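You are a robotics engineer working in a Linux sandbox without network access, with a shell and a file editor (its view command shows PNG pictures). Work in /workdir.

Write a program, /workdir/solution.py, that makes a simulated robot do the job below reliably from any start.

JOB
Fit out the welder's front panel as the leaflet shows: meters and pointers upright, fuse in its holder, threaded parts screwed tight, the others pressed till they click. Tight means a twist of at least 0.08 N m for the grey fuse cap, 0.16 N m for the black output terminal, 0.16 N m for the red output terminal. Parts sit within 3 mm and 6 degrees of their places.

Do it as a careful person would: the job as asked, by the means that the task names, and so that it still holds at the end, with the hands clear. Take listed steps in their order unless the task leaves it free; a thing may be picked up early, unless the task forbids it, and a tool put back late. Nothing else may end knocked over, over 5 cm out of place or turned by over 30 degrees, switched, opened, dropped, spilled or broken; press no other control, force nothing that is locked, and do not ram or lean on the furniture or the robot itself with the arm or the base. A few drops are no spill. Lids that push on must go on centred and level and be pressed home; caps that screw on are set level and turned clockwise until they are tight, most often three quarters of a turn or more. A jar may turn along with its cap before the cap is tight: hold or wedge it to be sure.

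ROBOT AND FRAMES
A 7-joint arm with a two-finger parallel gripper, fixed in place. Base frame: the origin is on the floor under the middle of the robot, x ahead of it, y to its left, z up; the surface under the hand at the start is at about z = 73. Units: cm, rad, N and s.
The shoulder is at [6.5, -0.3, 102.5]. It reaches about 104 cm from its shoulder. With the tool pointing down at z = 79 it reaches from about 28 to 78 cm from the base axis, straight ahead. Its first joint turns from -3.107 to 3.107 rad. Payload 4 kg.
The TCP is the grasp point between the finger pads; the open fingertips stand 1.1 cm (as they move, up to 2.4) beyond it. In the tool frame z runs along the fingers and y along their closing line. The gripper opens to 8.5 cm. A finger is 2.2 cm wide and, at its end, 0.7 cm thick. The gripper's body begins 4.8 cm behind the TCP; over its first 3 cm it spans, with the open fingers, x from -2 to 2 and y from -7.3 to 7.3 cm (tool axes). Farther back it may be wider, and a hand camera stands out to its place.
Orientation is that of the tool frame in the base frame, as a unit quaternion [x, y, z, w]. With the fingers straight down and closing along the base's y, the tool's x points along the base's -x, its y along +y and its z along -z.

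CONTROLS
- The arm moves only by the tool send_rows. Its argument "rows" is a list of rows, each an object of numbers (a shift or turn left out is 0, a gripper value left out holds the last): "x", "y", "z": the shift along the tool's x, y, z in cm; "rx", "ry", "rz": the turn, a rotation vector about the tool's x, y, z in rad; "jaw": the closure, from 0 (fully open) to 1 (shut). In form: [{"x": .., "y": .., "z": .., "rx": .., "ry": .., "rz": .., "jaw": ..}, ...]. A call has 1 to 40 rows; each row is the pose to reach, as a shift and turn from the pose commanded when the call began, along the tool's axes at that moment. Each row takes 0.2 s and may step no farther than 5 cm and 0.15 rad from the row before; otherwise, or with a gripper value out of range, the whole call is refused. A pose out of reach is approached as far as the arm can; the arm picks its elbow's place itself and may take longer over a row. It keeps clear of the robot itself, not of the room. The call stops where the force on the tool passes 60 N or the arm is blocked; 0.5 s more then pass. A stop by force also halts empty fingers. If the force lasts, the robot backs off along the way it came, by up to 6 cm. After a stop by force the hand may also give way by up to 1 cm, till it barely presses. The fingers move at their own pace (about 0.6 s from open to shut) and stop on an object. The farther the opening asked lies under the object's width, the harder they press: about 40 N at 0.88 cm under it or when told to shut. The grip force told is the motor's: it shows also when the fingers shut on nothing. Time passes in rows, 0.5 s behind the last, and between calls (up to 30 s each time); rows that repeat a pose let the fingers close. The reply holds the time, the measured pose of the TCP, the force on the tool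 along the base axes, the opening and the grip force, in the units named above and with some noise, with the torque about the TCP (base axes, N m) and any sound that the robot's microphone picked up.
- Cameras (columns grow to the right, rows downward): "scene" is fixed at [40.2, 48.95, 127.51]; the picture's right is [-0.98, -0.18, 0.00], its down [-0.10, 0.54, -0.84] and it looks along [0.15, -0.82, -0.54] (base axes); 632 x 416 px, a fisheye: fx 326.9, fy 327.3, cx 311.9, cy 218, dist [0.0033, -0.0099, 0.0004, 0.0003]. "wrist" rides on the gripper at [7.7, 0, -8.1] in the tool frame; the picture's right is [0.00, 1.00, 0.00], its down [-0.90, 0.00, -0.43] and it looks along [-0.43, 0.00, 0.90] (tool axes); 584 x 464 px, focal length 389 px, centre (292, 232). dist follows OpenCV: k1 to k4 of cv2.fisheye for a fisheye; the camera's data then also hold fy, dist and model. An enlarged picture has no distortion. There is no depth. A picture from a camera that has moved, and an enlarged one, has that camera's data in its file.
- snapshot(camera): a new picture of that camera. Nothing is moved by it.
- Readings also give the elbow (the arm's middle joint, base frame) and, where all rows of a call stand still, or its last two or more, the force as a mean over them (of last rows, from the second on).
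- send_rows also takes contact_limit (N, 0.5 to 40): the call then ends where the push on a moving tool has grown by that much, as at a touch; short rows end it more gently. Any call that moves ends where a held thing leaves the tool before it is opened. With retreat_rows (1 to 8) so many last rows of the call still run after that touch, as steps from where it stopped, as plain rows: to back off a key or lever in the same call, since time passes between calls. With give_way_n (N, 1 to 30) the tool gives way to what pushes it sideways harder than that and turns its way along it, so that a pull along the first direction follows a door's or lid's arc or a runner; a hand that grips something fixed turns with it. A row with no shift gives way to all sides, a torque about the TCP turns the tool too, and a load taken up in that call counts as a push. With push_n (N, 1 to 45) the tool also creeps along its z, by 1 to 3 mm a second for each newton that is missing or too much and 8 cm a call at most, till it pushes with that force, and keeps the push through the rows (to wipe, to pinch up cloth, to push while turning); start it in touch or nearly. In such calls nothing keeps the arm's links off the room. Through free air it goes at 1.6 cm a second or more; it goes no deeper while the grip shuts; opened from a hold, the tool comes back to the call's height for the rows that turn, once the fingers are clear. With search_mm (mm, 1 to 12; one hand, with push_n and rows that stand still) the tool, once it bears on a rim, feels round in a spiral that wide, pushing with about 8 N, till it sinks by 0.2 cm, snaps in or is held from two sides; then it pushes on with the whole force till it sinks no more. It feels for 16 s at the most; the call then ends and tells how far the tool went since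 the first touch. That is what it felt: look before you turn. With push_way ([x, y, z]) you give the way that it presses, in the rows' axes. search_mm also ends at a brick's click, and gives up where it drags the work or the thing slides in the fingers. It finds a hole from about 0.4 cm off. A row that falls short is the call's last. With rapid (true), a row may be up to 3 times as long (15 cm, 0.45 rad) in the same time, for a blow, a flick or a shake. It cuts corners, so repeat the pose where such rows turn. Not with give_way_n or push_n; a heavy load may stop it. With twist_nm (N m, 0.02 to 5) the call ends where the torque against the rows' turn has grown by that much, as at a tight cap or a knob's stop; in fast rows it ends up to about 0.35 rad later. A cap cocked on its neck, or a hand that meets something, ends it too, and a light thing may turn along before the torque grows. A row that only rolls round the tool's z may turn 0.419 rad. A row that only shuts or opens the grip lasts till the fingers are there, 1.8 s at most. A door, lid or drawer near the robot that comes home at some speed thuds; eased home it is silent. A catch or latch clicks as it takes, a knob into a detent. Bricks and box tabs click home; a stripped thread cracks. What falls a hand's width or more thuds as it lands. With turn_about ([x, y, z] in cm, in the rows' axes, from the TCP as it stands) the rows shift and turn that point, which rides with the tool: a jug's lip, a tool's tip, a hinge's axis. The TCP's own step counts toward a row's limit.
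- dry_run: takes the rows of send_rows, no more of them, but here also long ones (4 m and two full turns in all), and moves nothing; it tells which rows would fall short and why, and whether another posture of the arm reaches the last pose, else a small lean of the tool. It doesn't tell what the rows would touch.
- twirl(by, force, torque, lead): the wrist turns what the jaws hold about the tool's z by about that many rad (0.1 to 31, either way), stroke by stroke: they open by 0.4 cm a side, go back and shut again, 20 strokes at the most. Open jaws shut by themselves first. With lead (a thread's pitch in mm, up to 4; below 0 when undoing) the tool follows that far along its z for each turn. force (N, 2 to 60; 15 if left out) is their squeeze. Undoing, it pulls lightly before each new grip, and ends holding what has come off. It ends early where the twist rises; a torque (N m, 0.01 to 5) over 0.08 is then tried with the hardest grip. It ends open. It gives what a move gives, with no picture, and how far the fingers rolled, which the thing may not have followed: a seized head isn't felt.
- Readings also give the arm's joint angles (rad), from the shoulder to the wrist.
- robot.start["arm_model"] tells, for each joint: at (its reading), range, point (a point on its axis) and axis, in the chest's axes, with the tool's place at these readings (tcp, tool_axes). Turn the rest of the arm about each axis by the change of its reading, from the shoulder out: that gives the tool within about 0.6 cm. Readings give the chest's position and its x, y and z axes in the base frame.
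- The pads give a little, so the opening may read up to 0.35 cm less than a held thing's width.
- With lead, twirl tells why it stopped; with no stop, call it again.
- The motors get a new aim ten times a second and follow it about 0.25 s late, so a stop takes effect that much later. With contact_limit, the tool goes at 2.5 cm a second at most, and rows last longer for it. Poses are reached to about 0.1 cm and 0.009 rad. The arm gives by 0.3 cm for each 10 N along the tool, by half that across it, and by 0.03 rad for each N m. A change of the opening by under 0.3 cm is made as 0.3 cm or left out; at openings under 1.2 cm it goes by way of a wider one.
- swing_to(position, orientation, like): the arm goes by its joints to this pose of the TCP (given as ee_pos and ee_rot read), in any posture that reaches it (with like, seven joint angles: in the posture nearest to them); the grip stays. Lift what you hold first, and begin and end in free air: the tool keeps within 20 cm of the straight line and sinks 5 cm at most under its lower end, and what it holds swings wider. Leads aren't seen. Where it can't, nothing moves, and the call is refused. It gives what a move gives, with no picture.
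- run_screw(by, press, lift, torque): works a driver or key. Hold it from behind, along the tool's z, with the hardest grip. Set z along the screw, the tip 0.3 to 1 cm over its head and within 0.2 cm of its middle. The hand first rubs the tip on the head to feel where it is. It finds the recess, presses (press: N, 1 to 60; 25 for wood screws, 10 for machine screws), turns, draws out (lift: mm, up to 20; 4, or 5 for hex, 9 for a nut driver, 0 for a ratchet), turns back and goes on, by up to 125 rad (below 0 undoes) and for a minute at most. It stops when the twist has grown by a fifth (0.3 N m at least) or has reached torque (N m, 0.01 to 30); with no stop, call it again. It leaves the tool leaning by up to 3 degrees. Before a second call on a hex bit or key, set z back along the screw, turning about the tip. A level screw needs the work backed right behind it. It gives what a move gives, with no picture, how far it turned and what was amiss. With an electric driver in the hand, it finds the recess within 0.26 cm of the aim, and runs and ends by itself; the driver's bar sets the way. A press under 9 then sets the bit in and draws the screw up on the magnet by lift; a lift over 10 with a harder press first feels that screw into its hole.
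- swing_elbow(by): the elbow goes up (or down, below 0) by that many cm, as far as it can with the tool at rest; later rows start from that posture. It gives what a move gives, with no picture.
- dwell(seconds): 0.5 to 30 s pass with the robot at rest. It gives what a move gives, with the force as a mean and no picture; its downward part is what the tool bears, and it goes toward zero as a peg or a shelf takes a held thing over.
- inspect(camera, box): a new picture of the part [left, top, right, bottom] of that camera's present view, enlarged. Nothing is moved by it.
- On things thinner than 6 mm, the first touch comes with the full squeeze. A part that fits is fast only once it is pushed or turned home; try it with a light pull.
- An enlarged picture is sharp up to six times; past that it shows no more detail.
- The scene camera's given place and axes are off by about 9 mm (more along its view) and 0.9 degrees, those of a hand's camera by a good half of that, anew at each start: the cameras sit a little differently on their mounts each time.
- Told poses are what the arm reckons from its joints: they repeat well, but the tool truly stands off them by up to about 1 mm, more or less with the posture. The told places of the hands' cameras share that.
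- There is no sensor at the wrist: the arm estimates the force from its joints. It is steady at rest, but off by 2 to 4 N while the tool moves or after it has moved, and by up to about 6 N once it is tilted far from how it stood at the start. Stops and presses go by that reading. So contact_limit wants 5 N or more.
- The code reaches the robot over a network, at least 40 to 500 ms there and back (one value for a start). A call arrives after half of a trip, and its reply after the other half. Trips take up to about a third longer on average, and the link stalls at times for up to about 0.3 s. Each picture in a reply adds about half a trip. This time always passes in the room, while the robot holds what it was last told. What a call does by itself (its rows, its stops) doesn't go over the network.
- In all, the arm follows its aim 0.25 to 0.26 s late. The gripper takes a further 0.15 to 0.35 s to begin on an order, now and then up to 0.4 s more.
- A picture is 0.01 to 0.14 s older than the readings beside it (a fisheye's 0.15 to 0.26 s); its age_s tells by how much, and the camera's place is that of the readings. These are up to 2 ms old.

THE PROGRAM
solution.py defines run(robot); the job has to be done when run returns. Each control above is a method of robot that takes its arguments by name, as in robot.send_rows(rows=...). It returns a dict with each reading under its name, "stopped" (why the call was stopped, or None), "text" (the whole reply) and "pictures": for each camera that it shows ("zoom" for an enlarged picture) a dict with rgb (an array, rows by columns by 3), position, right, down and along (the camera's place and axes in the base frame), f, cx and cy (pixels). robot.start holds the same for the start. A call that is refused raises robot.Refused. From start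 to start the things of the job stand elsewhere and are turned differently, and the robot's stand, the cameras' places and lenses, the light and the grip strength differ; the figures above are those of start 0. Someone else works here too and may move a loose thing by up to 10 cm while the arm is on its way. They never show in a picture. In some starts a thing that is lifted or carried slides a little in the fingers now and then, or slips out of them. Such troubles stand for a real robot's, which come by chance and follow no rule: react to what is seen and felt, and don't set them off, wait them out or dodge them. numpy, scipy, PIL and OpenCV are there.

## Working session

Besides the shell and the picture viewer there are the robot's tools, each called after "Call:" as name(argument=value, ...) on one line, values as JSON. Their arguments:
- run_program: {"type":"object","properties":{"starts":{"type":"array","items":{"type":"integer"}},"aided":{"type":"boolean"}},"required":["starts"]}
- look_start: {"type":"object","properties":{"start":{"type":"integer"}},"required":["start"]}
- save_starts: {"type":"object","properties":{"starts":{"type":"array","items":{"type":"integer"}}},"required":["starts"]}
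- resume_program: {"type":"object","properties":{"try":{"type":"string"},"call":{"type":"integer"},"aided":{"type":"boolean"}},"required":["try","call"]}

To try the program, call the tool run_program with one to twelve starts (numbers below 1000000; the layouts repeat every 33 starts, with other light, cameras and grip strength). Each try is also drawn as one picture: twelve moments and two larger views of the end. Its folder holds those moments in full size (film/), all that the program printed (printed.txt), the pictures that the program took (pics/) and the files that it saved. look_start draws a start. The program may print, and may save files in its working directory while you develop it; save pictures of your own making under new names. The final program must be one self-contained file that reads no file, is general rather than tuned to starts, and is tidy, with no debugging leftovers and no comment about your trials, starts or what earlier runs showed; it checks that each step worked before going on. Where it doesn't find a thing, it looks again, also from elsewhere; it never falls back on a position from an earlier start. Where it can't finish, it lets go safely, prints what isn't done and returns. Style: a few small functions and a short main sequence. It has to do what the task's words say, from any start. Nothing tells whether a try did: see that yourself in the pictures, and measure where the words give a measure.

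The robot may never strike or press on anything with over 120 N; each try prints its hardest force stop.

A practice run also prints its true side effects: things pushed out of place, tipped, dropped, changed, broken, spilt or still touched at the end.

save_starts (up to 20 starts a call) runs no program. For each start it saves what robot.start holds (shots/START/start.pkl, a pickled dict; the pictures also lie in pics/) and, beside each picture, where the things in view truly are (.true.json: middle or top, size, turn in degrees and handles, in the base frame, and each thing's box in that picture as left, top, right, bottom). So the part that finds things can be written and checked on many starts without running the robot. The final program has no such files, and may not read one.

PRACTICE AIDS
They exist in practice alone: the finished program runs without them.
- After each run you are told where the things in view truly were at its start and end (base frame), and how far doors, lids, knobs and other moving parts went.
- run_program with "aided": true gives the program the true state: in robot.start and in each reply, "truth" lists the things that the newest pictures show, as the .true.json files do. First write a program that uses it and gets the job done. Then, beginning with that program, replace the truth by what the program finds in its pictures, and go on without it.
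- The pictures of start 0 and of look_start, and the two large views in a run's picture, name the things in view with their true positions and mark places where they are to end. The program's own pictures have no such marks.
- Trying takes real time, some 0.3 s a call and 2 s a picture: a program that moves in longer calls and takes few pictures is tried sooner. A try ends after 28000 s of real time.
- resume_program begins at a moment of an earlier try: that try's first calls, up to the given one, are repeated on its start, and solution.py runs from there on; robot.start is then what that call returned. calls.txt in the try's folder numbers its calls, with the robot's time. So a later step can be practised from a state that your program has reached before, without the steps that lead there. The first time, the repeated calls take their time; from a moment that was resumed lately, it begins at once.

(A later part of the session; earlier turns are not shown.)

```bash
cd /workdir; cat src/d_panel* src/e_parts*
```

```text
# ---------------------------------------------------------------- the panel

BENCH_Z, PANEL_RISE = 73.0, 4.0
# The white print on the panel: middle of the ink (x to the right, y up) and half its size.
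WORDS = [(0.02, 12.66, 5.05, 0.4), (-4.57, 2.665, 1.15, 0.25), (-0.06, 2.675, 0.75, 0.25),
         (4.5, 2.66, 1.15, 0.25), (-6.8, -2.985, 1.95, 0.25), (-0.04, -3.665, 1.55, 0.25),
         (6.76, -2.96, 1.95, 0.25), (-6.43, -8.045, 1.1, 0.25), (0.0, -8.325, 0.9, 0.25),
         (6.32, -8.125, 1.35, 0.25), (-1.925, -10.71, 0.45, 0.2), (1.875, -11.0, 0.5, 0.5)]
TICKS = [(x + r * np.sin(a), -1.2 + r * np.cos(a), 0.15, 0.15)
         for x, r in ((-6.8, 1.672), (0.0, 2.365), (6.8, 1.672)) for a in np.arange(-120, 121, 30) * DEG]
MARKS = np.array(WORDS + TICKS)


def spot_panel(view, z, yaws):
    """The panel's rough pose in a picture, from the pattern of its print."""
    cells = grid(9, 13.5, 0.25)
    pattern = sum((np.abs(cells[..., :2] - m[:2]) <= m[2:]).all(-1) * (1.0 if m[2] > 0.2 else 0.5) for m in MARKS)
    pattern = cv2.GaussianBlur(pattern.astype(np.float32), (0, 0), 0.8)
    ink = cv2.morphologyEx(view.rgb.min(2), cv2.MORPH_TOPHAT, np.ones((9, 9), np.uint8))
    ink = cv2.GaussianBlur(np.sqrt(ink, dtype=np.float32), (0, 0), 1.0)
    middle, area = view.on_level(view.centre, z), grid(42, 42, 0.25)
    best = (0.0, None)
    for yaw in yaws:
        points = apply(frame(middle, yaw), area)
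        seen = sample(ink, view.project(points))
        seen[::2, ::2] += 0.5
        _, score, _, (x, y) = cv2.minMaxLoc(cv2.matchTemplate(seen, pattern, cv2.TM_CCOEFF_NORMED))
        if score > best[0]:
            best = (score, frame(points[y + pattern.shape[0] // 2, x + pattern.shape[1] // 2], yaw))
    return best[1]


def read_marks(view, panel):
    """The marks that show clearly near where they are expected: their panel points and pixels."""
    grey, points, pixels = view.rgb.mean(2, dtype=np.float32), [], []
    for x, y, half_x, half_y in MARKS:
        cells = grid(half_x + 0.28, half_y + 0.28, 0.03) + [x, y, 0]
        places = view.project(apply(panel, cells))
        patch = sample(grey, places)
        rim = np.r_[patch[0], patch[-1], patch[:, 0], patch[:, -1]]
        patch, rim = patch - np.median(rim), rim - np.median(rim)
        if view.inside(places).all() and patch.max() > max(20, 3 * np.percentile(np.abs(rim), 97)):
            ink = np.clip(patch - 0.2 * patch.max(), 0, None)
            points.append([x, y, 0])
            pixels.append(view.project(apply(panel, np.tensordot(ink, cells, 2) / ink.sum())))
    return np.reshape(points, (-1, 3)), np.reshape(pixels, (-1, 2))


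def match_panel(view, panel):
    """The panel's pose fitted to its marks in one picture, with those marks; None if too few agree."""
    for _ in range(3):
        points, pixels = read_marks(view, panel)
        if len(points) < 10:
            return None
        fit, good = cv2.estimateAffinePartial2D(points[:, :2].copy(), view.on_level(pixels, panel[2, 3])[:, :2].copy(),
                                                ransacReprojThreshold=0.15)
        panel, good = frame([*fit[:, 2], panel[2, 3]], heading(fit[:, 0])), good.ravel() > 0
    return (panel, points[good], pixels[good]) if good.sum() >= max(10, 0.7 * len(good)) else None


def find_panel(view, yaws):
    rough = spot_panel(view, BENCH_Z + PANEL_RISE, yaws)
    return None if rough is None else match_panel(view, rough)


def calibrate(sightings):
    """The camera's mounting error and the panel's pose that explain all sightings together."""
    first = sightings[0][1]

    def misses(x):
        panel = nudged(first, np.r_[x[7:10], 0, 0, x[10]])
        seen = [(View(view.picture, x[:7]).project(apply(panel, points)) - pixels).ravel()
                for view, _, points, pixels in sightings]
        return np.concatenate(seen + [x[:7] / [1, 1, 1, 0.02, 0.02, 0.02, 0.001], x[9:10] / 0.05])

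    x = least_squares(misses, np.zeros(11), loss="soft_l1", f_scale=0.5, x_scale="jac").x
    return x[:7], nudged(first, np.r_[x[7:10], 0, 0, x[10]])


# ---------------------------------------------------------------- the parts

def drum(colour, r, low, high=None, bevel=0.1):
    """A round piece about the z axis with a bevelled top; without a height it is a disc."""
    turns = np.arange(24) * 15 * DEG
    ring = np.column_stack([np.cos(turns), np.sin(turns), 0 * turns])
    levels = [(r, low)] if high is None else [(r, low), (r, high - bevel), (r - bevel, high)]
    return colour, np.vstack([ring * width + z * UP for width, z in levels])


def block(colour, xs, ys, zs):
    return colour, np.array([(x, y, z) for z in zs for x in xs for y in ys], float)


def slab(colour, width, depth, *zs):
    return block(colour, (-width / 2, width / 2), (-depth / 2, depth / 2), zs)


@dataclass(eq=False)
class Kind:
    name: str
    pieces: list            # convex pieces from the foot up, each a colour and its corners
    hold: float             # height over the foot at which the pads take it
    entry: float = 0.0      # height of the foot over the panel as it meets its place
    seat: float = 0.0       # and when it is home
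    period: float = 0.0     # the turn after which it fits again; 0 where any turn will do
    square: bool = False
    lies: float = 0.0       # the pitch at which it is often found lying
    clicks: bool = True
    thread: float = 0.0     # how far a threaded part travels on its thread
    tight: float = 0.0      # and the twist that it needs, in N m

    def __post_init__(self):
        self.corners = np.vstack([corners for _, corners in self.pieces])
        self.middle = self.corners[:, 2].max() / 2 * UP
        self.size = np.linalg.norm(self.corners - self.middle, axis=1).max()


def terminal(colour):
    pieces = [drum("brass", 1.15, 0, 1.6, 0), drum(colour, 1.92, 1.6, 3.2, 0.05), drum(colour, 1.87, 3.2), drum("brass", 0.88, 3.2)]
    return Kind(f"{colour} output terminal", pieces, 2.5, seat=-1.6, clicks=False, thread=0.6, tight=0.16)


def light(colour):
    pieces = [drum("black", 0.8, 0.04, 1.22, 0), drum("metal", 1.1, 1.22, 1.55, 0), drum(colour, 1.0, 1.55, 2.8, 0.32),
              drum(colour, 0.68, 2.8)]
    return Kind(f"{colour} pilot light", pieces, 2.15, seat=-1.2, lies=96 * DEG)


def knob(colour, r):
    pieces = [drum("black", r, 0, 1.4, 0), drum(colour, r - 0.04, 1.4, 1.95, 0.12), drum(colour, r - 0.16, 1.95),
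              block("white", (-0.135, 0.135), (0.13 * r, 0.89 * r), [1.97])]
    return Kind(f"{colour} knob", pieces, 1.15, entry=1.5, seat=0.2, period=2 * np.pi)


def dial(width, height):
    bar = (-height / 2, -0.34 * height)
    return [slab("white", width, height, 3.0), block("black", (-width / 2, width / 2), bar, [3.0])]


FUSE = Kind("fuse", [drum("metal", 0.5, 0, 0.85, 0), drum("ivory", 0.48, 0.85, 2.95, 0), drum("metal", 0.5, 2.95, 3.8),
                     drum("silver", 0.42, 3.8)], 3.35, entry=0.8, seat=-1.6, lies=90 * DEG, clicks=False)
CAP = Kind("grey fuse cap", [drum("black", 0.9, 0), drum("grey", 1.25, 0, 2.6), drum("grey", 1.15, 2.6)],
           1.65, entry=2.2, clicks=False, thread=0.4, tight=0.08)
AMMETER = Kind("square ammeter", [slab("black", 4.6, 3.8, 0, 1.8), slab("black", 5.55, 4.75, 1.8, 2.9)] + dial(4.8, 4.0),
               2.7, seat=-1.8, period=2 * np.pi, square=True)
VOLTMETER = Kind("round voltmeter", [drum("black", 2.1, 0, 1.8, 0), drum("silver", 2.6, 1.8, 3.0), drum("silver", 2.5, 3.0)]
                 + dial(3.6, 3.0), 2.7, seat=-1.8, period=2 * np.pi)
RECEPTACLE = Kind("remote receptacle", [drum("metal", 1.0, 0, 1.3, 0), drum("metal", 1.4, 1.3, 2.6),
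                                        drum("silver", 1.3, 2.6), drum("pins", 0.95, 2.6)], 2.25, seat=-1.3)
KEY = slab("red", 2.5, 1.8, 2.4, 2.75)[1] + np.outer([0, 0, 0, 0, 1, 1, -1, -1], 0.25 * UP)
ROCKER = Kind("mains rocker", [slab("black", 2.6, 1.9, 0, 1.6), slab("black", 3.2, 2.5, 1.6, 2.4), ("red", KEY)],
              2.45, seat=-1.6, period=2 * np.pi, square=True)
SMALL_KNOB = knob("blue", 1.2)
STAND = Kind("fuse stand", [slab("brown", 3.9, 3.9, 0, 0.4), drum("brown", 1.1, 0.4, 1.6, 0), drum("black", 0.6, 1.6)],
             1.0, square=True)
# The leaflet's steps in their order: what goes where on the panel.
STEPS = [(FUSE, 0, -6.4), (CAP, 0, -6.4), (terminal("black"), -5, -11.1), (terminal("red"), 5, -11.1),
         (AMMETER, -4.6, 9.2), (VOLTMETER, 4.6, 9.2),
         (light("green"), -4.6, 4.4), (light("yellow"), 0, 4.4), (light("red"), 4.6, 4.4),
         (RECEPTACLE, 6.4, -6.2), (ROCKER, -6.4, -6.2),
         (SMALL_KNOB, -6.8, -1.2), (knob("orange", 1.9), 0, -1.2), (SMALL_KNOB, 6.8, -1.2)]
# The panel with its shafts and fuse holder, and the fixture that it is clamped in.
FIXTURE = ([slab("", 24.2, 30.2, -4, -3.2)[1], slab("", 22.5, 28, -4, 0)[1], drum("", 0.85, 0, 0.8)[1] + [0, -6.4, 0]]
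           + [drum("", 0.6, 0, 1.5)[1] + [x, -1.2, 0] for x in (-6.8, 0, 6.8)]
           + [slab("", 1.8, 2, 0, 1)[1] + [x, y, 0] for x in (-10.4, 10.4) for y in (-12.2, 4.9)])
HOLES = [kind.pieces[0][1] * [1.1, 1.1, 0] + [x, y, 0] for kind, x, y in STEPS if kind.entry == 0]
# The leaflet's easel, from the foot of its face to its back, and the same in upright slices.
EASEL = np.array([(x, y, z) for x in (-21, 21) for y, z in ((0, 0), (13.4, 26.5), (19.3, 0))])
EASEL_SLICES = [block("", (-21, 21), (y, 19.3), (0, min(2 * y + 2, 26.5)))[1] for y in range(14)]


@dataclass(eq=False)
class Part:
    kind: Kind
    place: tuple = None
    pose: np.ndarray = None
    last: np.ndarray = None             # where it was when it went out of sight
    quality: float = 0.0                # how well it matched the picture that it was last seen in
    failed: list = field(default_factory=list)      # tool poses of the grips that did not work
    moves: int = 0                      # how often it was taken only to be put elsewhere
    doubted: bool = False               # not made out between the fingers at the last try
    in_place: bool = False              # in its hole or on its shaft, but perhaps not yet home
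    fitted: bool = False

    @property
    def centre(self):
        return apply(self.pose, self.kind.middle)

    @property
    def lost(self):
        return self.pose is None and self.last is not None


def lean(pose):
    """The angle between a part's axis and the vertical."""
    return np.arccos(np.clip(pose[2, 2], -1, 1))


def end_for_end(kind, pose):
    return pose @ frame(2 * kind.middle, 0, np.pi)


def resting(kind, pose, level):
    """The pose, raised or lowered till the part stands on that level."""
    return frame((level - apply(pose, kind.corners)[:, 2].min()) * UP) @ pose


def stances(kind, tumbled):
    """The (pitch, spin) pairs in which a part is commonly found, and the others in which it can rest after a tumble."""
    found = [(0.0, 0.0)] + [(kind.lies, 0.0)] * (kind.lies > 0)
    if tumbled and kind is not STAND:
        found.append((np.pi, 0.0))
        for spin in np.arange(4 if kind.square else 1) * 90 * DEG:
            outline = cv2.convexHull(apply(frame(spin=spin), kind.corners)[:, ::2].astype(np.float32))[:, 0]
            pitches = [np.arctan2(z, x) for x, z in np.roll(outline, -1, 0) - outline if z > 0.65]
            found += [(pitch, spin) for pitch in pitches if abs(pitch - kind.lies) > 0.1]
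    return found
```

```bash
cd /workdir; cat src/f_plan* src/g_see*
```

```text
# ---------------------------------------------------------------- room for the hand

CELL = 0.2
MAP_CORNER, MAP_SHAPE = np.array([-20.0, -110.0]), (1100, 700)
MARGINS = (0.2, 0.4, 0.8, 1.6)
CROWDING = (np.inf, 4.0, 0.8, 0.25, 0.0)     # the cost of keeping none, one, ... all of the margins
CARRY_RISE = 7.2                             # a carried foot over the bench: clear of a full panel
PAD_DEPTH = 0.65
TILT_RANGE = (-40 * DEG, 63 * DEG)


def cells(points):
    return np.clip(np.rint((points[..., :2] - MAP_CORNER) / CELL).astype(np.int32), 0, np.array(MAP_SHAPE[::-1]) - 1)


def disc(r):
    return cv2.getStructuringElement(cv2.MORPH_ELLIPSE, (2 * round(r) + 1,) * 2)


def hand_boxes(gap):
    """The hand as boxes in the tool frame, the fingers first."""
    tip, y = tip_length(gap), gap / 2
    finger = [((-1.1, 1.1), (y, y + 0.7), (tip - 1.2, tip)), ((-1.1, 1.1), (y, y + 1.1), (tip - 3.7, tip - 1.2)),
              ((-1.5, 1.5), (y, y + 2.2), (tip - 5, tip - 3.7)), ((-2, 2), (y, y + 3.1), (-7.8, tip - 5))]
    body = [((-2, 2), (-5, 5), (-7.8, -4.8)), ((-6, 4), (-5.5, 5.5), (-14, -7.8)),
            ((6.3, 10.2), (-1.8, 1.8), (-11.5, -7.4)), ((4, 8.5), (-4.6, 4.6), (-17, -14)),
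            ((-4.6, 4.6), (-4.6, 4.6), (-35, -14))]
    return finger + [(xs, (-ys[1], -ys[0]), zs) for xs, ys, zs in finger] + body


@lru_cache(maxsize=None)
def hand_points(gap):
    points = []
    for box in hand_boxes(gap):
        spacing = 0.55 if box[2][1] > -1 else 1.0 if box[2][1] > -5 else 2.5
        axes = [np.linspace(a, b, int(np.ceil((b - a) / spacing)) + 1) for a, b in box]
        inner = np.stack(np.meshgrid(*axes), -1).reshape(-1, 3)
        points.append(inner[np.isclose(inner[:, :, None], np.array(box)).any((1, 2))])
    return np.vstack(points)


def hand_at(pose, gap):
    return apply(tool_frame(pose), hand_points(round(gap, 1)))


class Relief:
    """A map of how high things stand, widened by each of the margins."""

    def __init__(self, solids):
        heights = np.full(MAP_SHAPE, BENCH_Z, np.float32)
        for corners in sorted(solids, key=lambda c: c[:, 2].max()):
            cv2.fillConvexPoly(heights, cv2.convexHull(cells(corners)), corners[:, 2].max() + 0.1)
        self.layers = np.stack([cv2.dilate(heights, disc(margin / CELL)) for margin in MARGINS])

    def crowding(self, points):
        x, y = cells(points).T
        return CROWDING[(self.layers[:, y, x] < points[:, 2]).all(1).sum()]


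def in_reach(pose):
    """Whether the arm gets there with its elbow up and its wrist bent the natural way."""
    along = tool_frame(pose)[:3, 2]
    wrist = pose[:3] - HAND * along - SHOULDER
    span = np.linalg.norm(wrist)
    if not 27 < span < 72.7 or radius(pose) < 24 or abs(pose[3] - bearing(pose)) > 170 * DEG:
        return False
    rise = np.arcsin(wrist[2] / span) - np.arccos((FOREARM ** 2 + span ** 2 - UPPER_ARM ** 2) / (2 * FOREARM * span))
    ahead, beside, above = along @ frame((0, 0, 0), heading(wrist), -rise)[:3, :3]
    return ahead > np.cos(1.95) and 0.55 * abs(beside) - above > 0.08


def strain(pose):
    """A small cost for postures far from the arm's natural one."""
    turn = abs(pose[3] - bearing(pose))
    return 0.08 * turn + 2.5 * (turn > 160 * DEG) + 0.6 * abs(pose[4]) * (1 + turn * (pose[4] > 0.7) * 2)


def backed_off(pose, distance):
    return np.r_[pose[:3] - distance * tool_frame(pose)[:3, 2], pose[3:]]


def hover(pose):
    """The pose from which the hand comes in to this one, and to which it draws back."""
    return next(filter(in_reach, (backed_off(pose, 8), backed_off(pose, 6.5))), backed_off(pose, 5))


def raised(pose, height):
    return pose + np.r_[height * UP, 0, 0]


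def stance_cost(relief, pose, gaps):
    """The cost of going to the pose along the fingers and working the jaws between these gaps."""
    if not (in_reach(pose) and in_reach(backed_off(pose, 5))):
        return np.inf
    points = [hand_at(pose, gap) for gap in gaps] + [hand_at(backed_off(pose, d), max(gaps)) for d in (2, 5)]
    return relief.crowding(np.vstack(points)) + strain(pose)


def holding(hold, target):
    """The tool pose that brings a part, held so, to the target pose."""
    tool = target @ inverse(hold)
    return tool_pose(tool[:3, 3], heading(tool[:3, 1]) + np.pi / 2, np.arctan2(tool[2, 0], -tool[2, 2]))


def cheapest(options, further_cost):
    """Of (cost, option) pairs, the option whose cost and further cost are least, with that sum."""
    best = (np.inf, None)
    for cost, option in sorted(options, key=lambda pair: pair[0]):
        if cost >= best[0]:
            break
        best = min(best, (cost + further_cost(option), option), key=lambda pair: pair[0])
    return best


# ---------------------------------------------------------------- grips and ways

@dataclass
class Grip:
    pose: np.ndarray
    taken: np.ndarray           # the pose of the part
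    width: float
    gap: float
    end_tilt: float = None      # the tilt at which the part is set down again; None if it goes to its place

    @property
    def only_moves(self):
        return self.end_tilt == self.pose[4]


def grip_pose(part, yaw, tilt, shift):
    """Where the tool takes the part from that side, and how wide the part is there."""
    across = np.array([-np.sin(yaw), np.cos(yaw), 0])
    spread = apply(part.pose, part.kind.corners) @ across
    point = apply(part.pose, part.kind.hold * UP)
    point += across * ((spread.max() + spread.min()) / 2 - point @ across) + shift * np.cross(across, UP)
    depth = PAD_DEPTH if tilt == 0 and lean(part.pose) < 0.3 else 1.0
    pose = backed_off(tool_pose(point, yaw, tilt), tip_length(np.ptp(spread)) - depth)
    lowest = point[2] - depth * np.cos(tilt) - 1.1 * abs(np.sin(tilt))
    floor = apply(part.pose, part.kind.corners)[:, 2].min()
    return raised(pose, max(floor + 0.17 - lowest, 0)), np.ptp(spread)


def grip_options(part, now, sides=24, shifts=(0, -0.5, 0.5)):
    """Every grip on the part, with what it costs in care and in further handling."""
    kind, axis = part.kind, part.pose[:3, 2]
    on_end = abs(axis[2]) > 0.9
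    standing = on_end and axis[2] > 0
    first = heading(part.pose[:3, 0] if on_end else axis)
    for turn in np.arange(sides) * 2 * np.pi / sides:
        yaw = first + turn
        askew = abs(wrap(turn, np.pi / 2)) if kind.square or not on_end else 0.0
        pitch = np.arctan2(axis[:2] @ [np.cos(yaw), np.sin(yaw)], axis[2])
        in_line = askew < 0.01 and (on_end or abs(np.sin(turn)) < 0.01)
        for tilt, shift in product(np.array([0, -18, -30, -36, 20, 35, 48, 60]) * DEG, shifts):
            pose, width = grip_pose(part, yaw, tilt, shift)
            left = 1 if standing else 3 if on_end else 2
            ends = [(3 * left, tilt)]
            if standing and in_line and tilt == 0:
                ends.append((0, None))
            if in_line and not standing:
                swings = (np.pi / 2, -np.pi / 2) if on_end else (pitch,)
                ends += [(3 * left - 3 + 0.6 * abs(tilt + s), tilt + s) for s in swings if TILT_RANGE[0] < tilt + s < TILT_RANGE[1]]
            cost = 4 * askew + 1.5 * abs(shift) + 0.1 * abs(pose[3] - now[3])
            for (handling, end_tilt), (risk, spare) in product(ends, ((0, 1.6), (1, 0.7))):
                if width + spare <= WIDEST:
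                    yield cost + handling + risk, Grip(pose, part.pose, width, width + spare, end_tilt)


def fitting_targets(part, panel):
    """The poses in which the part would be home."""
    turns = np.arange(0, 2 * np.pi - 0.01, part.kind.period or 15 * DEG)
    return [panel @ frame((*part.place, part.kind.seat), turn) for turn in turns]


def choose_fitting(relief, panel, part, hold, width, now):
    """The cost and the target pose for fitting the part, held so, with the most room for the hand."""
    options = [(0.1 * abs(holding(hold, t)[3] - now[3]), t) for t in fitting_targets(part, panel)]
    return cheapest(options, lambda target: stance_cost(relief, raised(holding(hold, target), 0.25), (width, width + 0.8)))


def grip_cost(relief, panel, part, grip):
    """The cost of room and reach for a grip, at the part and, if it goes there, at its place."""
    cost = stance_cost(relief, grip.pose, (grip.width, grip.gap))
    if grip.end_tilt is None and cost < np.inf and part.kind.period:
        hold = inverse(tool_frame(grip.pose)) @ grip.taken
        cost += choose_fitting(relief, panel, part, hold, grip.width, grip.pose)[0]
    return cost


def failed_before(part, grip):
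    return sum(np.linalg.norm((pose - grip.pose) * [1, 1, 1, 3, 3]) < 1.2 for pose in part.failed)


def choose_grip(relief, panel, part, now):
    """The best grip on the part that is unlike those that failed, and does not just move it about."""
    options = list(grip_options(part, now))
    if part.kind is FUSE and lean(part.pose) > 1:
        options += grip_options(Part(FUSE, pose=end_for_end(FUSE, part.pose)), now)
    options = [(cost + 2 * part.moves * grip.only_moves, grip) for cost, grip in options]
    return cheapest(options, lambda grip: grip_cost(relief, panel, part, grip) + 4 * failed_before(part, grip))[1]


def choose_rest(relief, panel, spots, arm, tilt):
    """The tool pose at which the held part is best set down: on a free spot, with room for its next grip."""
    kind = arm.part.kind

    def further_cost(pose):
        cost = stance_cost(relief, pose, (arm.width, min(arm.width + 1.6, WIDEST)))
        part = Part(kind, arm.part.place, tool_frame(pose) @ arm.hold)
        grips = grip_options(part, pose, 4, [0]) if cost < np.inf else []
        return cost + 5 * all(grip.only_moves or grip_cost(relief, panel, part, grip) > 2 for _, grip in grips)

    options = []
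    for spot, turn in product(spots, np.arange(-120, 121, 30) * DEG):
        held = tool_frame([0, 0, 0, bearing(spot) + turn, tilt]) @ arm.hold
        pose = holding(arm.hold, resting(kind, frame(spot - apply(held, kind.middle)) @ held, BENCH_Z))
        options.append((0.04 * np.linalg.norm(spot[:2] - arm.pose[:2]) + 0.03 * abs(radius(spot) - 52), pose))
    return cheapest(options, further_cost)[1]


def choose_way(relief, start, goal, points):
    """Waypoints on which the arm can take these points (in the tool frame) clear of everything."""
    def further_cost(way):
        poses = np.vstack([between(a, b, 2.5) for a, b in zip([start] + way, way)])[:-1]
        if len(poses) == 0:
            return 0
        if min(map(radius, poses)) < 22:
            return np.inf
        return (relief.crowding(np.vstack([apply(tool_frame(pose), points) for pose in poses]))
                + sum(not in_reach(pose) for pose in poses))

    def over(pose, z, r=None, tilted=True):
        return np.r_[SHOULDER[:2] + (r or radius(pose)) * unit(pose[:2] - SHOULDER[:2]), z, pose[3], pose[4] * tilted]

    ways = [[goal]]
    for z in max(start[2], goal[2]) + np.array([0, 5, 12, 24]):
        ways.append([over(start, z), over(goal, z), goal])
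        for r, tilted in product((60, 50, 42), (True, False)):
            first, last = (over(pose, z, np.clip(radius(pose), 42, r), tilted) for pose in (start, goal))
            ways.append([first, over((first + last) / 2, z, r), last, goal])
            ways.append([over(start, z), *ways[-1][:3], over(goal, z), goal])
    lengths = [np.linalg.norm(np.diff([start] + way, axis=0) * [1, 1, 1, 0, 20], axis=1).sum() for way in ways]
    return cheapest([(0.02 * length + 0.01 * len(way), way) for length, way in zip(lengths, ways)], further_cost)[1]


# ---------------------------------------------------------------- seeing the parts

# Each colour when the panel shows a grey of 70, and how widely its brightness varies.
COLOURS = {"bench": (40, 130, 75, 0.45), "panel": (60, 60, 61, 0.7), "black": (26, 27, 26, 1.0),
           "grey": (78, 80, 80, 0.9), "silver": (180, 180, 176, 0.7), "metal": (120, 125, 118, 1.6),
           "white": (240, 238, 234, 0.4), "ivory": (205, 205, 185, 0.8), "brass": (130, 100, 30, 1.3),
           "pins": (75, 70, 55, 1.1), "brown": (125, 80, 54, 0.7), "red": (185, 42, 36, 0.7),
           "orange": (205, 98, 55, 0.5), "yellow": (220, 185, 30, 0.6), "green": (25, 120, 55, 0.6),
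           "blue": (55, 95, 185, 0.6)}
CLUTTER = {"panel": 0.4, "grey": 0.15, "silver": 0.1, "white": 0.1, "brown": 0.1, "metal": 0.1, "bench": 0.05}
# What lies behind a pixel.
HIDDEN, ON_BENCH, ON_PANEL, ELSEWHERE = range(4)
EDGE_WEIGHT = 1.2


def histogram(colours):
    return gaussian_filter(np.histogramdd(np.minimum(colours, 255), 32, [(0, 256)] * 3)[0], 0.6) / len(colours) + 2e-6


def colour_odds(gain, bench_pixels):
    """For each colour, the log odds that a pixel shows it rather than the ground, by ground and pixel value."""
    rng, count, density = np.random.default_rng(0), 150000, {}
    for name, (*base, spread) in COLOURS.items():
        light = (np.array(base) / 255) ** 2.2 * rng.lognormal(0, spread, (count, 1))
        light += rng.lognormal(-4.2, 1.6, (count, 1)) * (1 + 1.5 * (name == "bench"))
        light *= np.array([0.3, 1.0, 0.45]) ** rng.exponential(0.35 * spread, (count, 1))
        density[name] = histogram(255 * light ** (1 / 2.2) * rng.lognormal(0, 0.05, (count, 3)) / gain)
    shaded = bench_pixels * rng.uniform(0.6, 1.15, (len(bench_pixels), 1))
    density["bench"] = (density["bench"] + histogram(shaded)) / 2
    for name in ("metal", "green"):
        density[name] = (density[name] + density["bench"]) / 2
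    clutter = sum(share * density[name] for name, share in CLUTTER.items())
    return {name: np.clip(np.log(own / [own, density["bench"], clutter, clutter]), -2, 2).astype(np.float32)
            for name, own in density.items()}


def green(rgb):
    r, g, b = np.moveaxis(rgb.astype(np.float32), -1, 0)
    return (g > 1.2 * r + 5) & (g > 1.1 * b + 5)


def edges(image):
    """Two channels that tell the direction of the edges, strongest on their crests."""
    image = cv2.GaussianBlur(image, (0, 0), 0.7)
    dx, dy = cv2.Sobel(image, -1, 1, 0, scale=1 / 8), cv2.Sobel(image, -1, 0, 1, scale=1 / 8)
    xx, yy, xy = (np.einsum("ijk,ijk->ij", a, b) for a, b in ((dx, dx), (dy, dy), (dx, dy)))
    return np.dstack([xx - yy, 2 * xy]) / (cv2.dilate(xx + yy, np.ones((3, 3))) + 0.05)[..., None]


def drawing_order(view, kind, pose):
    """The kind's pieces by number, each before those that may hide it."""
    eye = pose[:3, 2] @ (view.eye - pose[:3, 3])
    return np.argsort([-max(c[0, 2] - eye, eye - c[-1, 2]) for _, c in kind.pieces], kind="stable")


class Match:
    """The piece of a picture round a point, in which poses of one kind of part are rated."""

    def __init__(self, view, ground, odds, kind, centre, reach, finest=24):
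        self.view, self.kind, self.reach = view, kind, reach
        depth = view.depth(centre)
        self.scale = min(view.focus / depth, finest)
        self.zoom = self.scale * depth / view.focus
        self.side = next_fast_len(int(2 * self.scale * (kind.size + reach) * np.linalg.norm(centre - view.eye) / depth) + 6)
        self.corner = view.project(centre) - self.side / 2 / self.zoom
        pixels = self.corner + np.indices((self.side,) * 2).T / self.zoom
        rgb, ground = sample(view.rgb, pixels, cv2.BORDER_REPLICATE), sample(ground, np.rint(pixels))
        self.open = (ground != HIDDEN).astype(np.float32)
        colours = [odds[colour][(ground, *np.moveaxis(rgb >> 3, 2, 0))] / self.scale ** 2 for colour, _ in kind.pieces]
        lines = edges(np.sqrt(rgb, dtype=np.float32)) * self.open[..., None] * EDGE_WEIGHT / self.scale
        self.evidence = np.dstack(colours + [-np.max(colours, 0).clip(0), lines])

    def draw(self, pose):
        """Which share of each pixel each piece covers, the margin round them and their edges."""
        shares = np.zeros((self.side, self.side, len(self.kind.pieces)), np.float32)
        free = np.ones_like(self.open)
        for n in drawing_order(self.view, self.kind, pose)[::-1]:
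            pixels = (self.view.project(apply(pose, self.kind.pieces[n][1])) - self.corner) * self.zoom
            pixels -= 0.6 * unit(pixels - pixels.mean(0))
            shares[..., n] = share = free * fill(np.zeros(free.shape, np.uint8), pixels, 255, cv2.LINE_AA) / 255
            free -= share
        return np.dstack([shares, free - cv2.erode(free, disc(0.35 * self.scale)), edges(10 * shares)])

    def score(self, pose):
        return np.vdot(self.evidence, self.draw(pose))

    def rating(self, pose):
        """The share of the part that is in sight, and how well its edges and colours agree there (1 at best)."""
        drawn = self.draw(pose)
        area, outline, gains = drawn[..., :-3].sum(2), (drawn[..., -2:] ** 2).sum(2), (self.evidence * drawn).sum((0, 1))
        colours = gains[:-2].sum() * self.scale ** 2 / (2 * np.vdot(self.open, area) + 1)
        lines = gains[-2:].sum() * self.scale / (EDGE_WEIGHT * np.vdot(self.open, outline) + 1)
        return np.vdot(self.open, area) / (area.sum() + 1), 0.75 * lines + 0.25 * colours

    def slid(self, poses):
        """Each pose with its score, after sliding it on its level to where it fits best."""
        spectrum, steps = rfft2(self.evidence, axes=(0, 1)), int(self.reach * self.scale)
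        for pose in poses:
            scores = irfft2((spectrum * rfft2(self.draw(pose), axes=(0, 1)).conj()).sum(2), self.open.shape)
            _, score, _, best = cv2.minMaxLoc(np.roll(scores, (steps, steps), (0, 1))[:2 * steps + 1, :2 * steps + 1])
            centre = apply(pose, self.kind.middle)
            pixel = self.view.project(centre) + (np.array(best) - steps) / self.zoom
            yield score, frame(self.view.on_level(pixel, centre[2]) - centre) @ pose


def climb(score, steps, halvings=3):
    """The change, a number for each step, at which the score stops growing."""
    change, best, steps = np.zeros(len(steps)), score(np.zeros(len(steps))), np.diag(steps)[np.nonzero(steps)]
    for _ in range(halvings + 1):
        for _ in range(8):
            before = best
            for step in np.vstack([steps, -steps]):
                value = score(change + step)
                if value > best:
                    best, change = value, change + step
            if best == before:
                break
        steps = steps / 2
    return change


def resting_poses(kind, centre, level, tumbled):
    """The ways in which a part may rest with its middle at this point."""
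    for pitch, spin in stances(kind, tumbled):
        for yaw in np.arange(12 if kind.square or 0 < pitch < np.pi else 1) * 30 * DEG:
            pose = frame((0, 0, 0), yaw, pitch, spin)
            yield resting(kind, frame(centre - apply(pose, kind.middle)) @ pose, level)


def best_spin(match, pose):
    """The pose, turned about its axis to where the pointer or dial fits best."""
    spins = np.arange(0, 2 * np.pi, np.pi if match.kind.square else 10 * DEG)
    return max((pose @ frame(spin=spin) for spin in spins), key=match.score)


def settle(match, pose):
    """The resting pose, shifted and turned till it fits the picture best."""
    kind, centre = match.kind, apply(pose, match.kind.middle)

    def moved(change):
        return frame(centre + np.r_[change[:2], 0], change[2]) @ frame(-centre) @ pose

    turns = kind.square or abs(pose[2, 2]) < 0.99
    pose = moved(climb(lambda change: match.score(moved(change)), [0.12, 0.12, 8 * DEG * turns], 2))
    if kind.period and (pose[2, 2] > 0.99 or not kind.square):
        pose, centre = best_spin(match, pose), apply(pose, kind.middle)
        pose = moved(climb(lambda change: match.score(moved(change)), [0.06, 0.06, 3 * DEG], 2))
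    return pose


def locate(view, ground, odds, guesses, reach):
    """Of the guesses (poses for each kind), the kind and the pose that best explain the picture, and how well."""
    def favoured(kind, pose):
        return 1.0 if min(lean(pose), abs(lean(pose) - kind.lies)) < 0.05 else 0.92

    rough, fine = [], []
    for kind, poses in guesses.items():
        match = Match(view, ground, odds, kind, apply(poses[0], kind.middle), reach + 0.4 * kind.size, finest=8)
        scored = [(score * favoured(kind, pose), kind, pose) for score, pose in match.slid(poses)]
        rough += sorted(scored, key=lambda r: -r[0])[:3]
    rough.sort(key=lambda r: -r[0])
    for _, kind, pose in rough[:1] + [r for r in rough[1:5] if r[0] > 0.8 * rough[0][0]]:
        match = Match(view, ground, odds, kind, apply(pose, kind.middle), 0.7, finest=20)
        pose = settle(match, pose)
        fine.append((match.score(pose) * favoured(kind, pose), kind, pose, match))
    _, kind, pose, match = max(fine, key=lambda f: f[0])
    shown, quality = match.rating(pose)
    return kind, pose, quality * min(shown / 0.6, 1)


def cover_hand(view, image):
    for box in hand_boxes(view.picture["gap"])[:8]:
        view.cover(image, apply(view.tool, block("", *box)[1]), HIDDEN)
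    return image


def see_held(view, odds, kind, hold):
    """How a held part sits in the tool now: it may have slid, swung or turned since it was taken."""
    before, across = view.tool @ hold, view.tool[:3, 1]
    pinch = apply(before, kind.hold * UP)
    match = Match(view, cover_hand(view, view.blank(ELSEWHERE)), odds, kind, apply(before, kind.middle), 1.5)

    def moved(sunk, aside, sideways, swung, spin):
        step = frame(pinch - sunk * UP + aside * np.cross(across, UP) + sideways * across)
        return nudged(step, np.r_[0, 0, 0, swung * across]) @ frame(-pinch) @ before @ frame(spin=spin)

    def score(change):
        return match.score(moved(*change)) - np.abs(change) @ [1, 10, 3, 45, 0] - (change[1] / 0.15) ** 2

    first = max(([sunk, 0, 0, swung, 0] for sunk in np.arange(-1.0, 1.6, 0.1) for swung in (0, -0.25, 0.25)),
                key=lambda change: score(np.array(change)))
    if kind.period:
        before = before @ inverse(moved(*first)) @ best_spin(match, moved(*first))
    change = first + climb(lambda c: score(first + c), [0.08, 0.06, 0.06, 0.08, 0.08 * (kind.period > 0)])
    return inverse(view.tool) @ moved(*change * [1, 1, 0, 1, 1])


def find_easel(views, panel):
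    """The pose in which the leaflet's easel covers the most paper and the least of the bench."""
    votes = []
    for view in views:
        rgb = view.rgb.astype(np.float32)
        paper = (rgb[..., 0] > 0.93 * rgb[..., 1]) & (rgb[..., 2] > 0.6 * rgb[..., 0]) & (rgb[..., 0] > 125)
        vote = paper - 2.0 * green(rgb) - 0.3
        votes.append(vote * cover_hand(view, view.cover(view.blank(1), apply(panel, FIXTURE[1]), 0)))

    def placed(change):
        return panel @ frame([change[0], change[1] + 20, -PANEL_RISE], change[2])

    def score(change):
        corners = apply(placed(change), EASEL)
        return sum(vote[::3, ::3][view.cover(view.blank(), corners, 1)[::3, ::3] > 0].sum() for view, vote in zip(views, votes))

    return placed(climb(score, [4, 3, 8 * DEG], 5))


def seeds(view, ground):
    """Pixels round which the ground is not plain, the plainest last."""
    smooth = np.sqrt(cv2.medianBlur(view.rgb, 5), dtype=np.float32)
    steps = cv2.morphologyEx(smooth, cv2.MORPH_GRADIENT, np.ones((3, 3))).max(2)
    scale = view.focus / np.linalg.norm(view.on_level(view.centre, BENCH_Z) - view.eye)
    busy = cv2.GaussianBlur(np.clip(steps - 0.8, 0, 2) * cv2.erode(ground, disc(0.5 * scale)), (0, 0), 0.9 * scale) * scale
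    rows, columns = np.nonzero((busy == cv2.dilate(busy, np.ones((int(2 * scale),) * 2))) & (busy > 0.5))
    return np.column_stack([columns, rows])[np.argsort(-busy[rows, columns])]
```

```bash
cd /workdir; cat src/h_bench* src/i_work* src/j_main*
```

```text
# ---------------------------------------------------------------- what is known of the bench

SURE, PLAUSIBLE, FAINT = 0.5, 0.42, 0.3     # qualities of a match


def panel_colour(views, panel):
    points = apply(panel, grid(9, 13, 0.5))
    return np.median(np.vstack([sample(view.rgb, view.project(points))[view.inside(view.project(points))]
                                for view in views]), axis=0)


class Bench:
    """The panel, the leaflet, the parts and the free surface, as last seen."""

    def __init__(self, panel, views):
        self.panel = panel
        self.gain = 70 / panel_colour(views, panel)
        self.odds = colour_odds(self.gain, np.vstack([view.rgb[green(view.rgb)][::7] for view in views]))
        self.easel = find_easel(views, panel)
        self.parts = [Part(kind, place) for kind, *place in STEPS]
        self.things = self.parts + [Part(STAND)]
        self.bare = np.zeros(MAP_SHAPE, np.uint8)
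        for view in views:
            self.note_bare(view)
        for view in views:
            self.update(view)

    def solids(self, but=None):
        things = [thing for thing in self.things if thing is not but and thing.pose is not None]
        return [apply(thing.pose, c) for thing in things for _, c in thing.kind.pieces]

    def relief(self, but=None):
        fixed = [apply(self.panel, c) for c in FIXTURE] + [apply(self.easel, c) for c in EASEL_SLICES]
        return Relief(fixed + self.solids(but))

    def spots(self, but):
        """Places on the bench with plenty of bare surface round them."""
        bare = cv2.morphologyEx(self.bare, cv2.MORPH_CLOSE, disc(3 / CELL))
        bare[self.relief(but).layers[0] > BENCH_Z] = 0
        room = cv2.distanceTransform(bare, cv2.DIST_L2, 5) * CELL
        points = apply(frame(self.panel[:3, 3] - PANEL_RISE * UP), grid(50, 60, 2.5).reshape(-1, 3))
        points = points[[38 < radius(point) < 64 for point in points]]
        room = room[tuple(cells(points).T[::-1])]
        return points[room >= min(6.5, room.max() - 0.5)]

    def note_bare(self, view):
        """Adds the bare surface that shows in the picture to the map, and draws the bench's outline anew."""
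        points = np.dstack([np.indices(MAP_SHAPE[::-1]).T * CELL + MAP_CORNER, np.full(MAP_SHAPE, BENCH_Z)])
        near = np.linalg.norm(points - view.eye, axis=2) < 2 * (view.eye[2] - BENCH_Z)
        bare = cover_hand(view, green(view.rgb).astype(np.uint8))
        for corners in self.solids():
            view.cover(bare, corners, 0)
        self.bare |= cv2.morphologyEx(sample(bare, view.project(points)) & near, cv2.MORPH_OPEN, disc(1 / CELL))
        outlines = cv2.findContours(self.bare, cv2.RETR_EXTERNAL, cv2.CHAIN_APPROX_SIMPLE)[0]
        self.outline = points[tuple(cv2.convexHull(max(outlines, key=cv2.contourArea))[:, 0].T[::-1])]

    def ground(self, view, level, but=None):
        """What lies behind each pixel, for a part on that level; the hand and the known things hide it."""
        image = view.cover(view.blank(ELSEWHERE), self.outline, ON_BENCH)
        for corners in (apply(self.easel, EASEL * 1.03), apply(self.panel, FIXTURE[0]), apply(self.panel, FIXTURE[1])):
            view.cover(image, corners, ELSEWHERE)
        view.cover(image, apply(self.panel, slab("", 22.5, 28, 0)[1]), ON_PANEL if level > BENCH_Z + 1 else HIDDEN)
        for corners in self.solids(but):
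            view.cover(image, corners, HIDDEN)
        return cover_hand(view, image)

    def level(self, thing):
        """The height of what the thing rests on."""
        return BENCH_Z if apply(thing.pose, thing.kind.corners)[:, 2].min() < BENCH_Z + 2 else self.panel[2, 3]

    def still_there(self, view, part):
        """Whether a part shows where it was last seen, and not far worse than it did then."""
        match = Match(view, self.ground(view, self.level(part), part), self.odds, part.kind, part.centre, 0.7)
        pose = settle(match, part.pose)
        return np.linalg.norm(apply(pose, part.kind.middle) - part.centre) < 0.7 and match.rating(pose)[1] > 0.35 * part.quality

    def follow(self, view, thing):
        """Brings a thing's pose up to date if it should show in the picture; forgets it if it is not there."""
        kind, centre, level = thing.kind, thing.centre, self.level(thing)
        if thing.in_place or not (view.inside(view.project(centre), 5) and 5 < view.depth(centre) < 60):
            return
        ground = self.ground(view, level, thing)
        if Match(view, ground, self.odds, kind, centre, 0.5, finest=8).rating(thing.pose)[0] < 0.7:
            return
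        for tumbled, reach in ((False, 0.4), (True, 1.0)):
            poses = [resting(kind, thing.pose, level), *resting_poses(kind, centre, level, tumbled)]
            _, pose, thing.quality = locate(view, ground, self.odds, {kind: poses}, reach)
            if thing.quality > SURE:
                break
        if kind is FUSE and pose[:3, 2] @ thing.pose[:3, 2] < -0.5:
            pose = end_for_end(kind, pose)
        thing.pose, thing.last = pose if thing.quality > FAINT else None, centre

    def discover(self, view, level, things):
        """Looks for these things where the picture shows something on that level that is not accounted for."""
        ground, surface = self.ground(view, level), ON_BENCH if level == BENCH_Z else ON_PANEL
        for corners in FIXTURE[2:] + HOLES:
            view.cover(ground, apply(self.panel, corners), HIDDEN)
        for pixel in seeds(view, np.uint8(ground == surface))[:24]:
            centre = view.on_level(pixel, level + 1.5)
            if ground[pixel[1], pixel[0]] != surface or view.depth(centre) > 70:
                continue
            guesses = {thing.kind: list(resting_poses(thing.kind, centre, level, thing.lost))
                       for thing in sorted(things, key=lambda t: t.lost)}
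            kind, pose, quality = locate(view, ground, self.odds, guesses, 0.6)
            thing = min((t for t in things if t.kind is kind),
                        key=lambda t: 0 if t.pose is None else np.linalg.norm(t.pose[:3, 3] - pose[:3, 3]))
            if quality > (PLAUSIBLE if thing.pose is None else min(thing.quality + 0.05, SURE + 0.1)):
                thing.pose, thing.quality = pose, quality
                for _, corners in kind.pieces:
                    view.cover(ground, apply(pose, corners), HIDDEN)

    def update(self, view):
        self.note_bare(view)
        for thing in self.things:
            if thing.pose is not None:
                self.follow(view, thing)
        self.discover(view, BENCH_Z, [thing for thing in self.things if not thing.in_place])

    def shows_in_place(self, view, part, target):
        """Whether the picture has the part at its place."""
        kind = part.kind
        if kind is FUSE:
            bore = apply(self.panel, grid(0.3, 0.3, 0.1) + [*part.place, kind.entry])
            return view.inside(view.project(bore)).all() and (sample(view.rgb, view.project(bore)) * self.gain).mean() > 45
        head = Kind("", [(colour, np.maximum(c, [-9, -9, -kind.seat])) for colour, c in kind.pieces if c[-1, 2] > -kind.seat],
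                    kind.hold, period=kind.period, square=kind.square)
        match = Match(view, cover_hand(view, view.blank(ON_PANEL)), self.odds, head, apply(target, kind.middle), 1.0)
        pose = max((frame(rise * UP) @ target for rise in np.arange(-0.2, 1.1, 0.1)), key=match.score)
        shown, quality = match.rating(settle(match, pose))
        return shown > 0.7 and quality > 0.25


# ---------------------------------------------------------------- handling

SQUEEZE = 0.35      # how far under a part's width the jaws are set to carry it


class Setback(Exception):
    """A step did not work and has to be begun again."""


def check_hold(arm):
    """Makes sure that the part is still between the fingers."""
    if arm.reply["stopped"]:
        arm.wait()
    if arm.reply["gripper_force"] < 4 or arm.gap < 0.5 * arm.width:
        part, arm.part = arm.part, None
        part.pose, part.last, part.in_place = None, arm.pose[:3], False
        raise Setback("it slipped out of the fingers")


def go(arm, *goals, **options):
    arrived = arm.move(*goals, **options)
    if arm.part:
        check_hold(arm)
    return arrived


def travel(arm, bench, goal):
    """Takes the hand, open or with its part, to the goal by a clear way."""
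    points = hand_points(round(arm.gap, 1) if arm.part else WIDEST)
    if arm.part:
        points = np.vstack([points, apply(arm.hold, arm.part.kind.corners)])
    else:
        arm.raise_elbow()
    way = choose_way(bench.relief(arm.part), arm.pose, goal, points)
    if way is None or not (go(arm, *way, step=2.8) if arm.part else arm.move(*way, gap=WIDEST)):
        raise Setback("the hand did not get through")


def lift(arm):
    """Raises the held part to the height at which it is carried."""
    arm.part.in_place = False
    low = apply(arm.tool @ arm.hold, arm.part.kind.corners)[:, 2].min()
    go(arm, raised(arm.pose, max(BENCH_Z + CARRY_RISE - low, 0.1)), step=2.5)


def let_go(arm, spare):
    """Opens the jaws a little and draws them back along the fingers."""
    if spare:
        arm.set_gap(arm.gap + spare)
    if arm.part:
        arm.part.pose, arm.part = arm.tool @ arm.hold, None
    arm.move(hover(arm.pose))


def search(arm, bench, part):
    """Looks over the bench and the panel, first round the place where the part was last known."""
    home = fitting_targets(part, bench.panel)[0]
    near = [part.last + offset for offset in ([0, 0, 0], [0, 15, 0], [0, -15, 0])] if part.lost else []
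    for distance, turn in ((32, 0), (44, 1.2), (28, -1.2)):
        for target in near + survey_targets(bench.panel) + [home[:3, 3]]:
            try:
                travel(arm, bench, lookout(target, distance, turn))
            except Setback:
                continue
            view = arm.look()
            bench.update(view)
            if part.lost and bench.shows_in_place(view, part, home):
                part.pose, part.in_place = frame(0.3 * UP) @ home, True
            if part.lost:
                bench.discover(view, bench.panel[2, 3], [part])
            if part.pose is not None:
                return
        part.last = home[:3, 3] if part.last is None else part.last
    raise LookupError(f"the {part.kind.name} is nowhere to be seen")


def aim_at(arm, bench, part):
    """Brings the hand over the part, till a fresh look confirms the grip."""
    looked = False
    for _ in range(7):
        if part.pose is None:
            search(arm, bench, part)
            looked = False
        grip = choose_grip(bench.relief(part), bench.panel, part, arm.pose)
        if grip is None:
            part.pose, part.last = None, part.centre
            raise Setback("there is no room for the fingers")
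        part.pose = grip.taken
        if looked and np.linalg.norm((hover(grip.pose) - arm.pose) * [1, 1, 1, 4, 20]) < 2.5:
            return grip
        travel(arm, bench, hover(grip.pose))
        bench.update(arm.look())
        looked = True
    raise Setback("it does not stay in view")


def pinch(arm, width):
    """Closes the jaws gently on something of about this width; tells whether they hold it."""
    for gap in np.arange(width - SQUEEZE, 0.55 * width, -SQUEEZE):
        arm.set_gap(gap)
        if arm.reply["gripper_force"] > 12 and arm.gap - gap > 0.6 * SQUEEZE:
            return True
    return False


def take(arm, bench, part):
    """Closes the fingers on the part."""
    grip = aim_at(arm, bench, part)
    arm.move(hover(grip.pose), backed_off(grip.pose, 5), gap=grip.gap)
    arm.move(grip.pose, contact_limit=7)
    part.doubted = not (part.in_place or part.doubted or bench.still_there(arm.look(), part))
    if part.doubted:
        raise Setback("it does not show between the fingers")
    part.failed.append(grip.pose)
    if np.linalg.norm(arm.pose[:3] - grip.pose[:3]) > 0.4:
        raise Setback("the fingers met something")
    if not pinch(arm, grip.width) or (grip.end_tilt is None and abs(arm.gap - grip.width) > 0.6):
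        part.pose, part.last, part.in_place = None, part.centre, False
        raise Setback("the jaws did not close on it")
    part.failed.pop()
    part.moves += grip.only_moves
    arm.part, arm.width, arm.end_tilt = part, arm.gap, grip.end_tilt
    arm.hold = inverse(arm.tool) @ part.pose
    arm.hold[1, 3] -= apply(arm.hold, part.kind.hold * UP)[1]


def set_down(arm, bench):
    """Sets the held part down on a free spot, upright if the grip allows it."""
    part = arm.part
    lift(arm)
    tilt, upright = arm.end_tilt or 0.0, np.arctan2(arm.hold[0, 2], -arm.hold[2, 2])
    if abs(arm.hold[1, 2]) < 0.3 and abs(upright - tilt) < 0.8:
        tilt = np.clip(upright, *TILT_RANGE)
    pose = choose_rest(bench.relief(part), bench.panel, bench.spots(part), arm, tilt)
    if pose is None:
        raise Setback("there is no free spot for it")
    travel(arm, bench, raised(pose, 4))
    go(arm, raised(pose, 1.8))
    go(arm, raised(pose, -1.2), step=0.25, contact_limit=5)
    let_go(arm, 1.6)
    part.pose = resting(part.kind, part.pose, BENCH_Z)


# ---------------------------------------------------------------- fitting

def line_up(arm, bench):
    """Holds the part over its place, allowing for how it sits in the fingers; returns the tool's pose when it is home."""
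    part = arm.part
    lift(arm)
    for looked in (False, True):
        if looked:
            arm.hold = see_held(arm.look(), bench.odds, part.kind, arm.hold)
        target = choose_fitting(bench.relief(part), bench.panel, part, arm.hold, arm.width, arm.pose)[1]
        if target is None or abs(holding(arm.hold, target)[4]) > 6 * DEG:
            raise Setback("it sits badly in the fingers")
        home = holding(arm.hold, target)
        travel(arm, bench, raised(home, CARRY_RISE - PANEL_RISE - part.kind.seat))
    return home


def is_fast(arm):
    """Tries the held part with a light pull."""
    start = arm.pose
    go(arm, raised(start, 0.4), step=0.06, contact_limit=6)
    return arm.pose[2] - start[2] < 0.2


def insert(arm, bench):
    """Brings the held part into its place: home, or onto the start of its thread."""
    kind = arm.part.kind
    for search_mm in (3, 5, 5):
        home = line_up(arm, bench)
        level = home[2] + kind.thread + 0.4
        go(arm, raised(home, kind.entry - kind.seat + 0.3), contact_limit=7)
        if kind.clicks:
            arm.set_gap(0)
        else:
            go(arm, raised(home, -0.2), step=0.2, contact_limit=6)
        clicked = (kind.clicks or arm.pose[2] > level) and arm.press(36 if kind.clicks else 8, search_mm)
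        check_hold(arm)
        if clicked or (arm.pose[2] < level and (not kind.clicks or is_fast(arm))):
            return
        if kind.clicks:
            arm.set_gap(arm.width - SQUEEZE)
    raise Setback("it does not go in")


def screw_tight(arm, kind, target):
    """Turns the part that stands on its thread till it is tight."""
    over = tool_pose(apply(target, (kind.thread + kind.hold + tip_length(arm.width) - PAD_DEPTH) * UP), arm.pose[3])
    arm.set_gap(arm.width + 1.8)
    for _ in range(2):
        arm.move(over)
    for _ in range(3):
        text = arm.note(arm.robot.twirl(by=22, force=20, torque=2 * kind.tight, lead=2))["text"]
        if "twist at the wrist rose" in text:
            return
    raise Setback("it does not get tight")


def fit(arm, bench, part):
    """Fits one part; one that lies badly goes by way of a free spot on the bench."""
    take(arm, bench, part)
    if arm.end_tilt is not None:
        set_down(arm, bench)
        return
    fast = part.in_place and is_fast(arm)
    if not fast:
        insert(arm, bench)
    target = min(fitting_targets(part, bench.panel), key=lambda t: np.linalg.norm(t - arm.tool @ arm.hold))
    arm.part, part.pose, part.in_place = None, target, True
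    if part.kind.tight:
        screw_tight(arm, part.kind, target)
    let_go(arm, 0 if part.kind.tight else 0.8)
    view = arm.look()
    bench.update(view)
    if not (fast or bench.shows_in_place(view, part, target)):
        part.pose, part.last, part.in_place = None, part.centre, False
        raise Setback("it does not show in its place")
    part.fitted = True


def recover(arm, bench):
    """Gets the hand empty and clear, in its natural posture."""
    if arm.part:
        try:
            set_down(arm, bench)
        except Setback:
            if arm.part:
                arm.move(raised(arm.pose, BENCH_Z - arm.pose[2]), contact_limit=5)
    if arm.part or hand_at(arm.pose, arm.gap)[:, 2].min() < BENCH_Z + CARRY_RISE:
        let_go(arm, 1.0 if arm.reply["gripper_force"] > 4 else 0)
    if abs(arm.reply["joint angles"][4]) > 2.2:
        arm.move(raised(arm.pose, 20))
        arm.swing(lookout(bench.panel[:3, 3], 42))


# ---------------------------------------------------------------- the job

def around(way, r, z=BENCH_Z):
    return np.r_[SHOULDER[:2] + r * np.array([np.cos(way), np.sin(way)]), z]


def lookout(target, distance, turn=0.0):
    """A pose within reach from which the camera looks down on the target, or out to it."""
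    way = bearing(target)
    target = around(way, np.clip(radius(target), 42, 92))
    poses = [viewpoint(target, distance + extra, way + turn * (extra == 0), CAMERA_LEAN + extra * 0.06) for extra in range(9)]
    return next(filter(in_reach, poses), poses[-1])


def survey_targets(panel):
    """Points whose surroundings cover the bench round the panel."""
    spread = ((-0.75, 48), (-0.5, 76), (0.0, 70), (0.5, 76), (0.75, 48), (0.0, 44))
    return [around(bearing(panel[:3, 3]) + turn, r) for turn, r in spread]


def first_sight(arm):
    """Looks out from above till the panel shows."""
    arm.move(np.r_[arm.pose[:2], 110, arm.pose[3:]], gap=WIDEST)
    ways = [np.clip(bearing(arm.pose), -0.5, 0.5), 0.0, 0.7, -0.7, 1.4, -1.4]
    arm.swing(lookout(around(ways[0], 54), 46))
    for r, way in product((54, 68, 42), ways):
        arm.move(lookout(around(way, r), 46))
        found = find_panel(arm.look(), way + np.arange(-170, -10, 2) * DEG)
        if found:
            return found[0]
    raise LookupError("the panel is nowhere to be seen")


def survey(arm):
    """Finds the panel, corrects the camera on it and takes stock of the bench."""
    panel = first_sight(arm)
    way, middle = bearing(panel[:3, 3]), apply(panel, [0, -1, 0])
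    close = [viewpoint(middle, distance, way + turn * DEG, tilt * DEG)
             for turn, tilt, distance in ((-100, 0, 34), (0, 0, 30), (0, 25.5, 28), (100, 15, 32))]
    views = []
    for pose in [lookout(target, 43) for target in survey_targets(panel)] + close:
        arm.move(pose)
        arm.wait()
        views.append(arm.look())
    yaws = heading(panel[:3, 0]) + np.array([-2, 0, 2]) * DEG
    sightings = [(view, *found) for view in views for found in [find_panel(view, yaws)] if found]
    arm.camera_error, panel = calibrate(sightings)
    return Bench(panel, [View(view.picture, arm.camera_error) for view in views])


def work_on(arm, bench, part):
    """Tries till the part is fitted; tells whether it is."""
    for _ in range(12):
        try:
            fit(arm, bench, part)
        except (Setback, arm.robot.Refused) as setback:
            print(f"{part.kind.name}: {setback}")
            recover(arm, bench)
        if part.fitted:
            return True
    return False


def run(robot):
    arm, done = Arm(robot), 0
    try:
        bench = survey(arm)
        while done < len(STEPS) and work_on(arm, bench, bench.parts[done]):
            done += 1
    except (LookupError, robot.Refused) as trouble:
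        print(trouble)
    if done < len(STEPS):
        print("Not fitted:", ", ".join(kind.name for kind, _, _ in STEPS[done:]))
```

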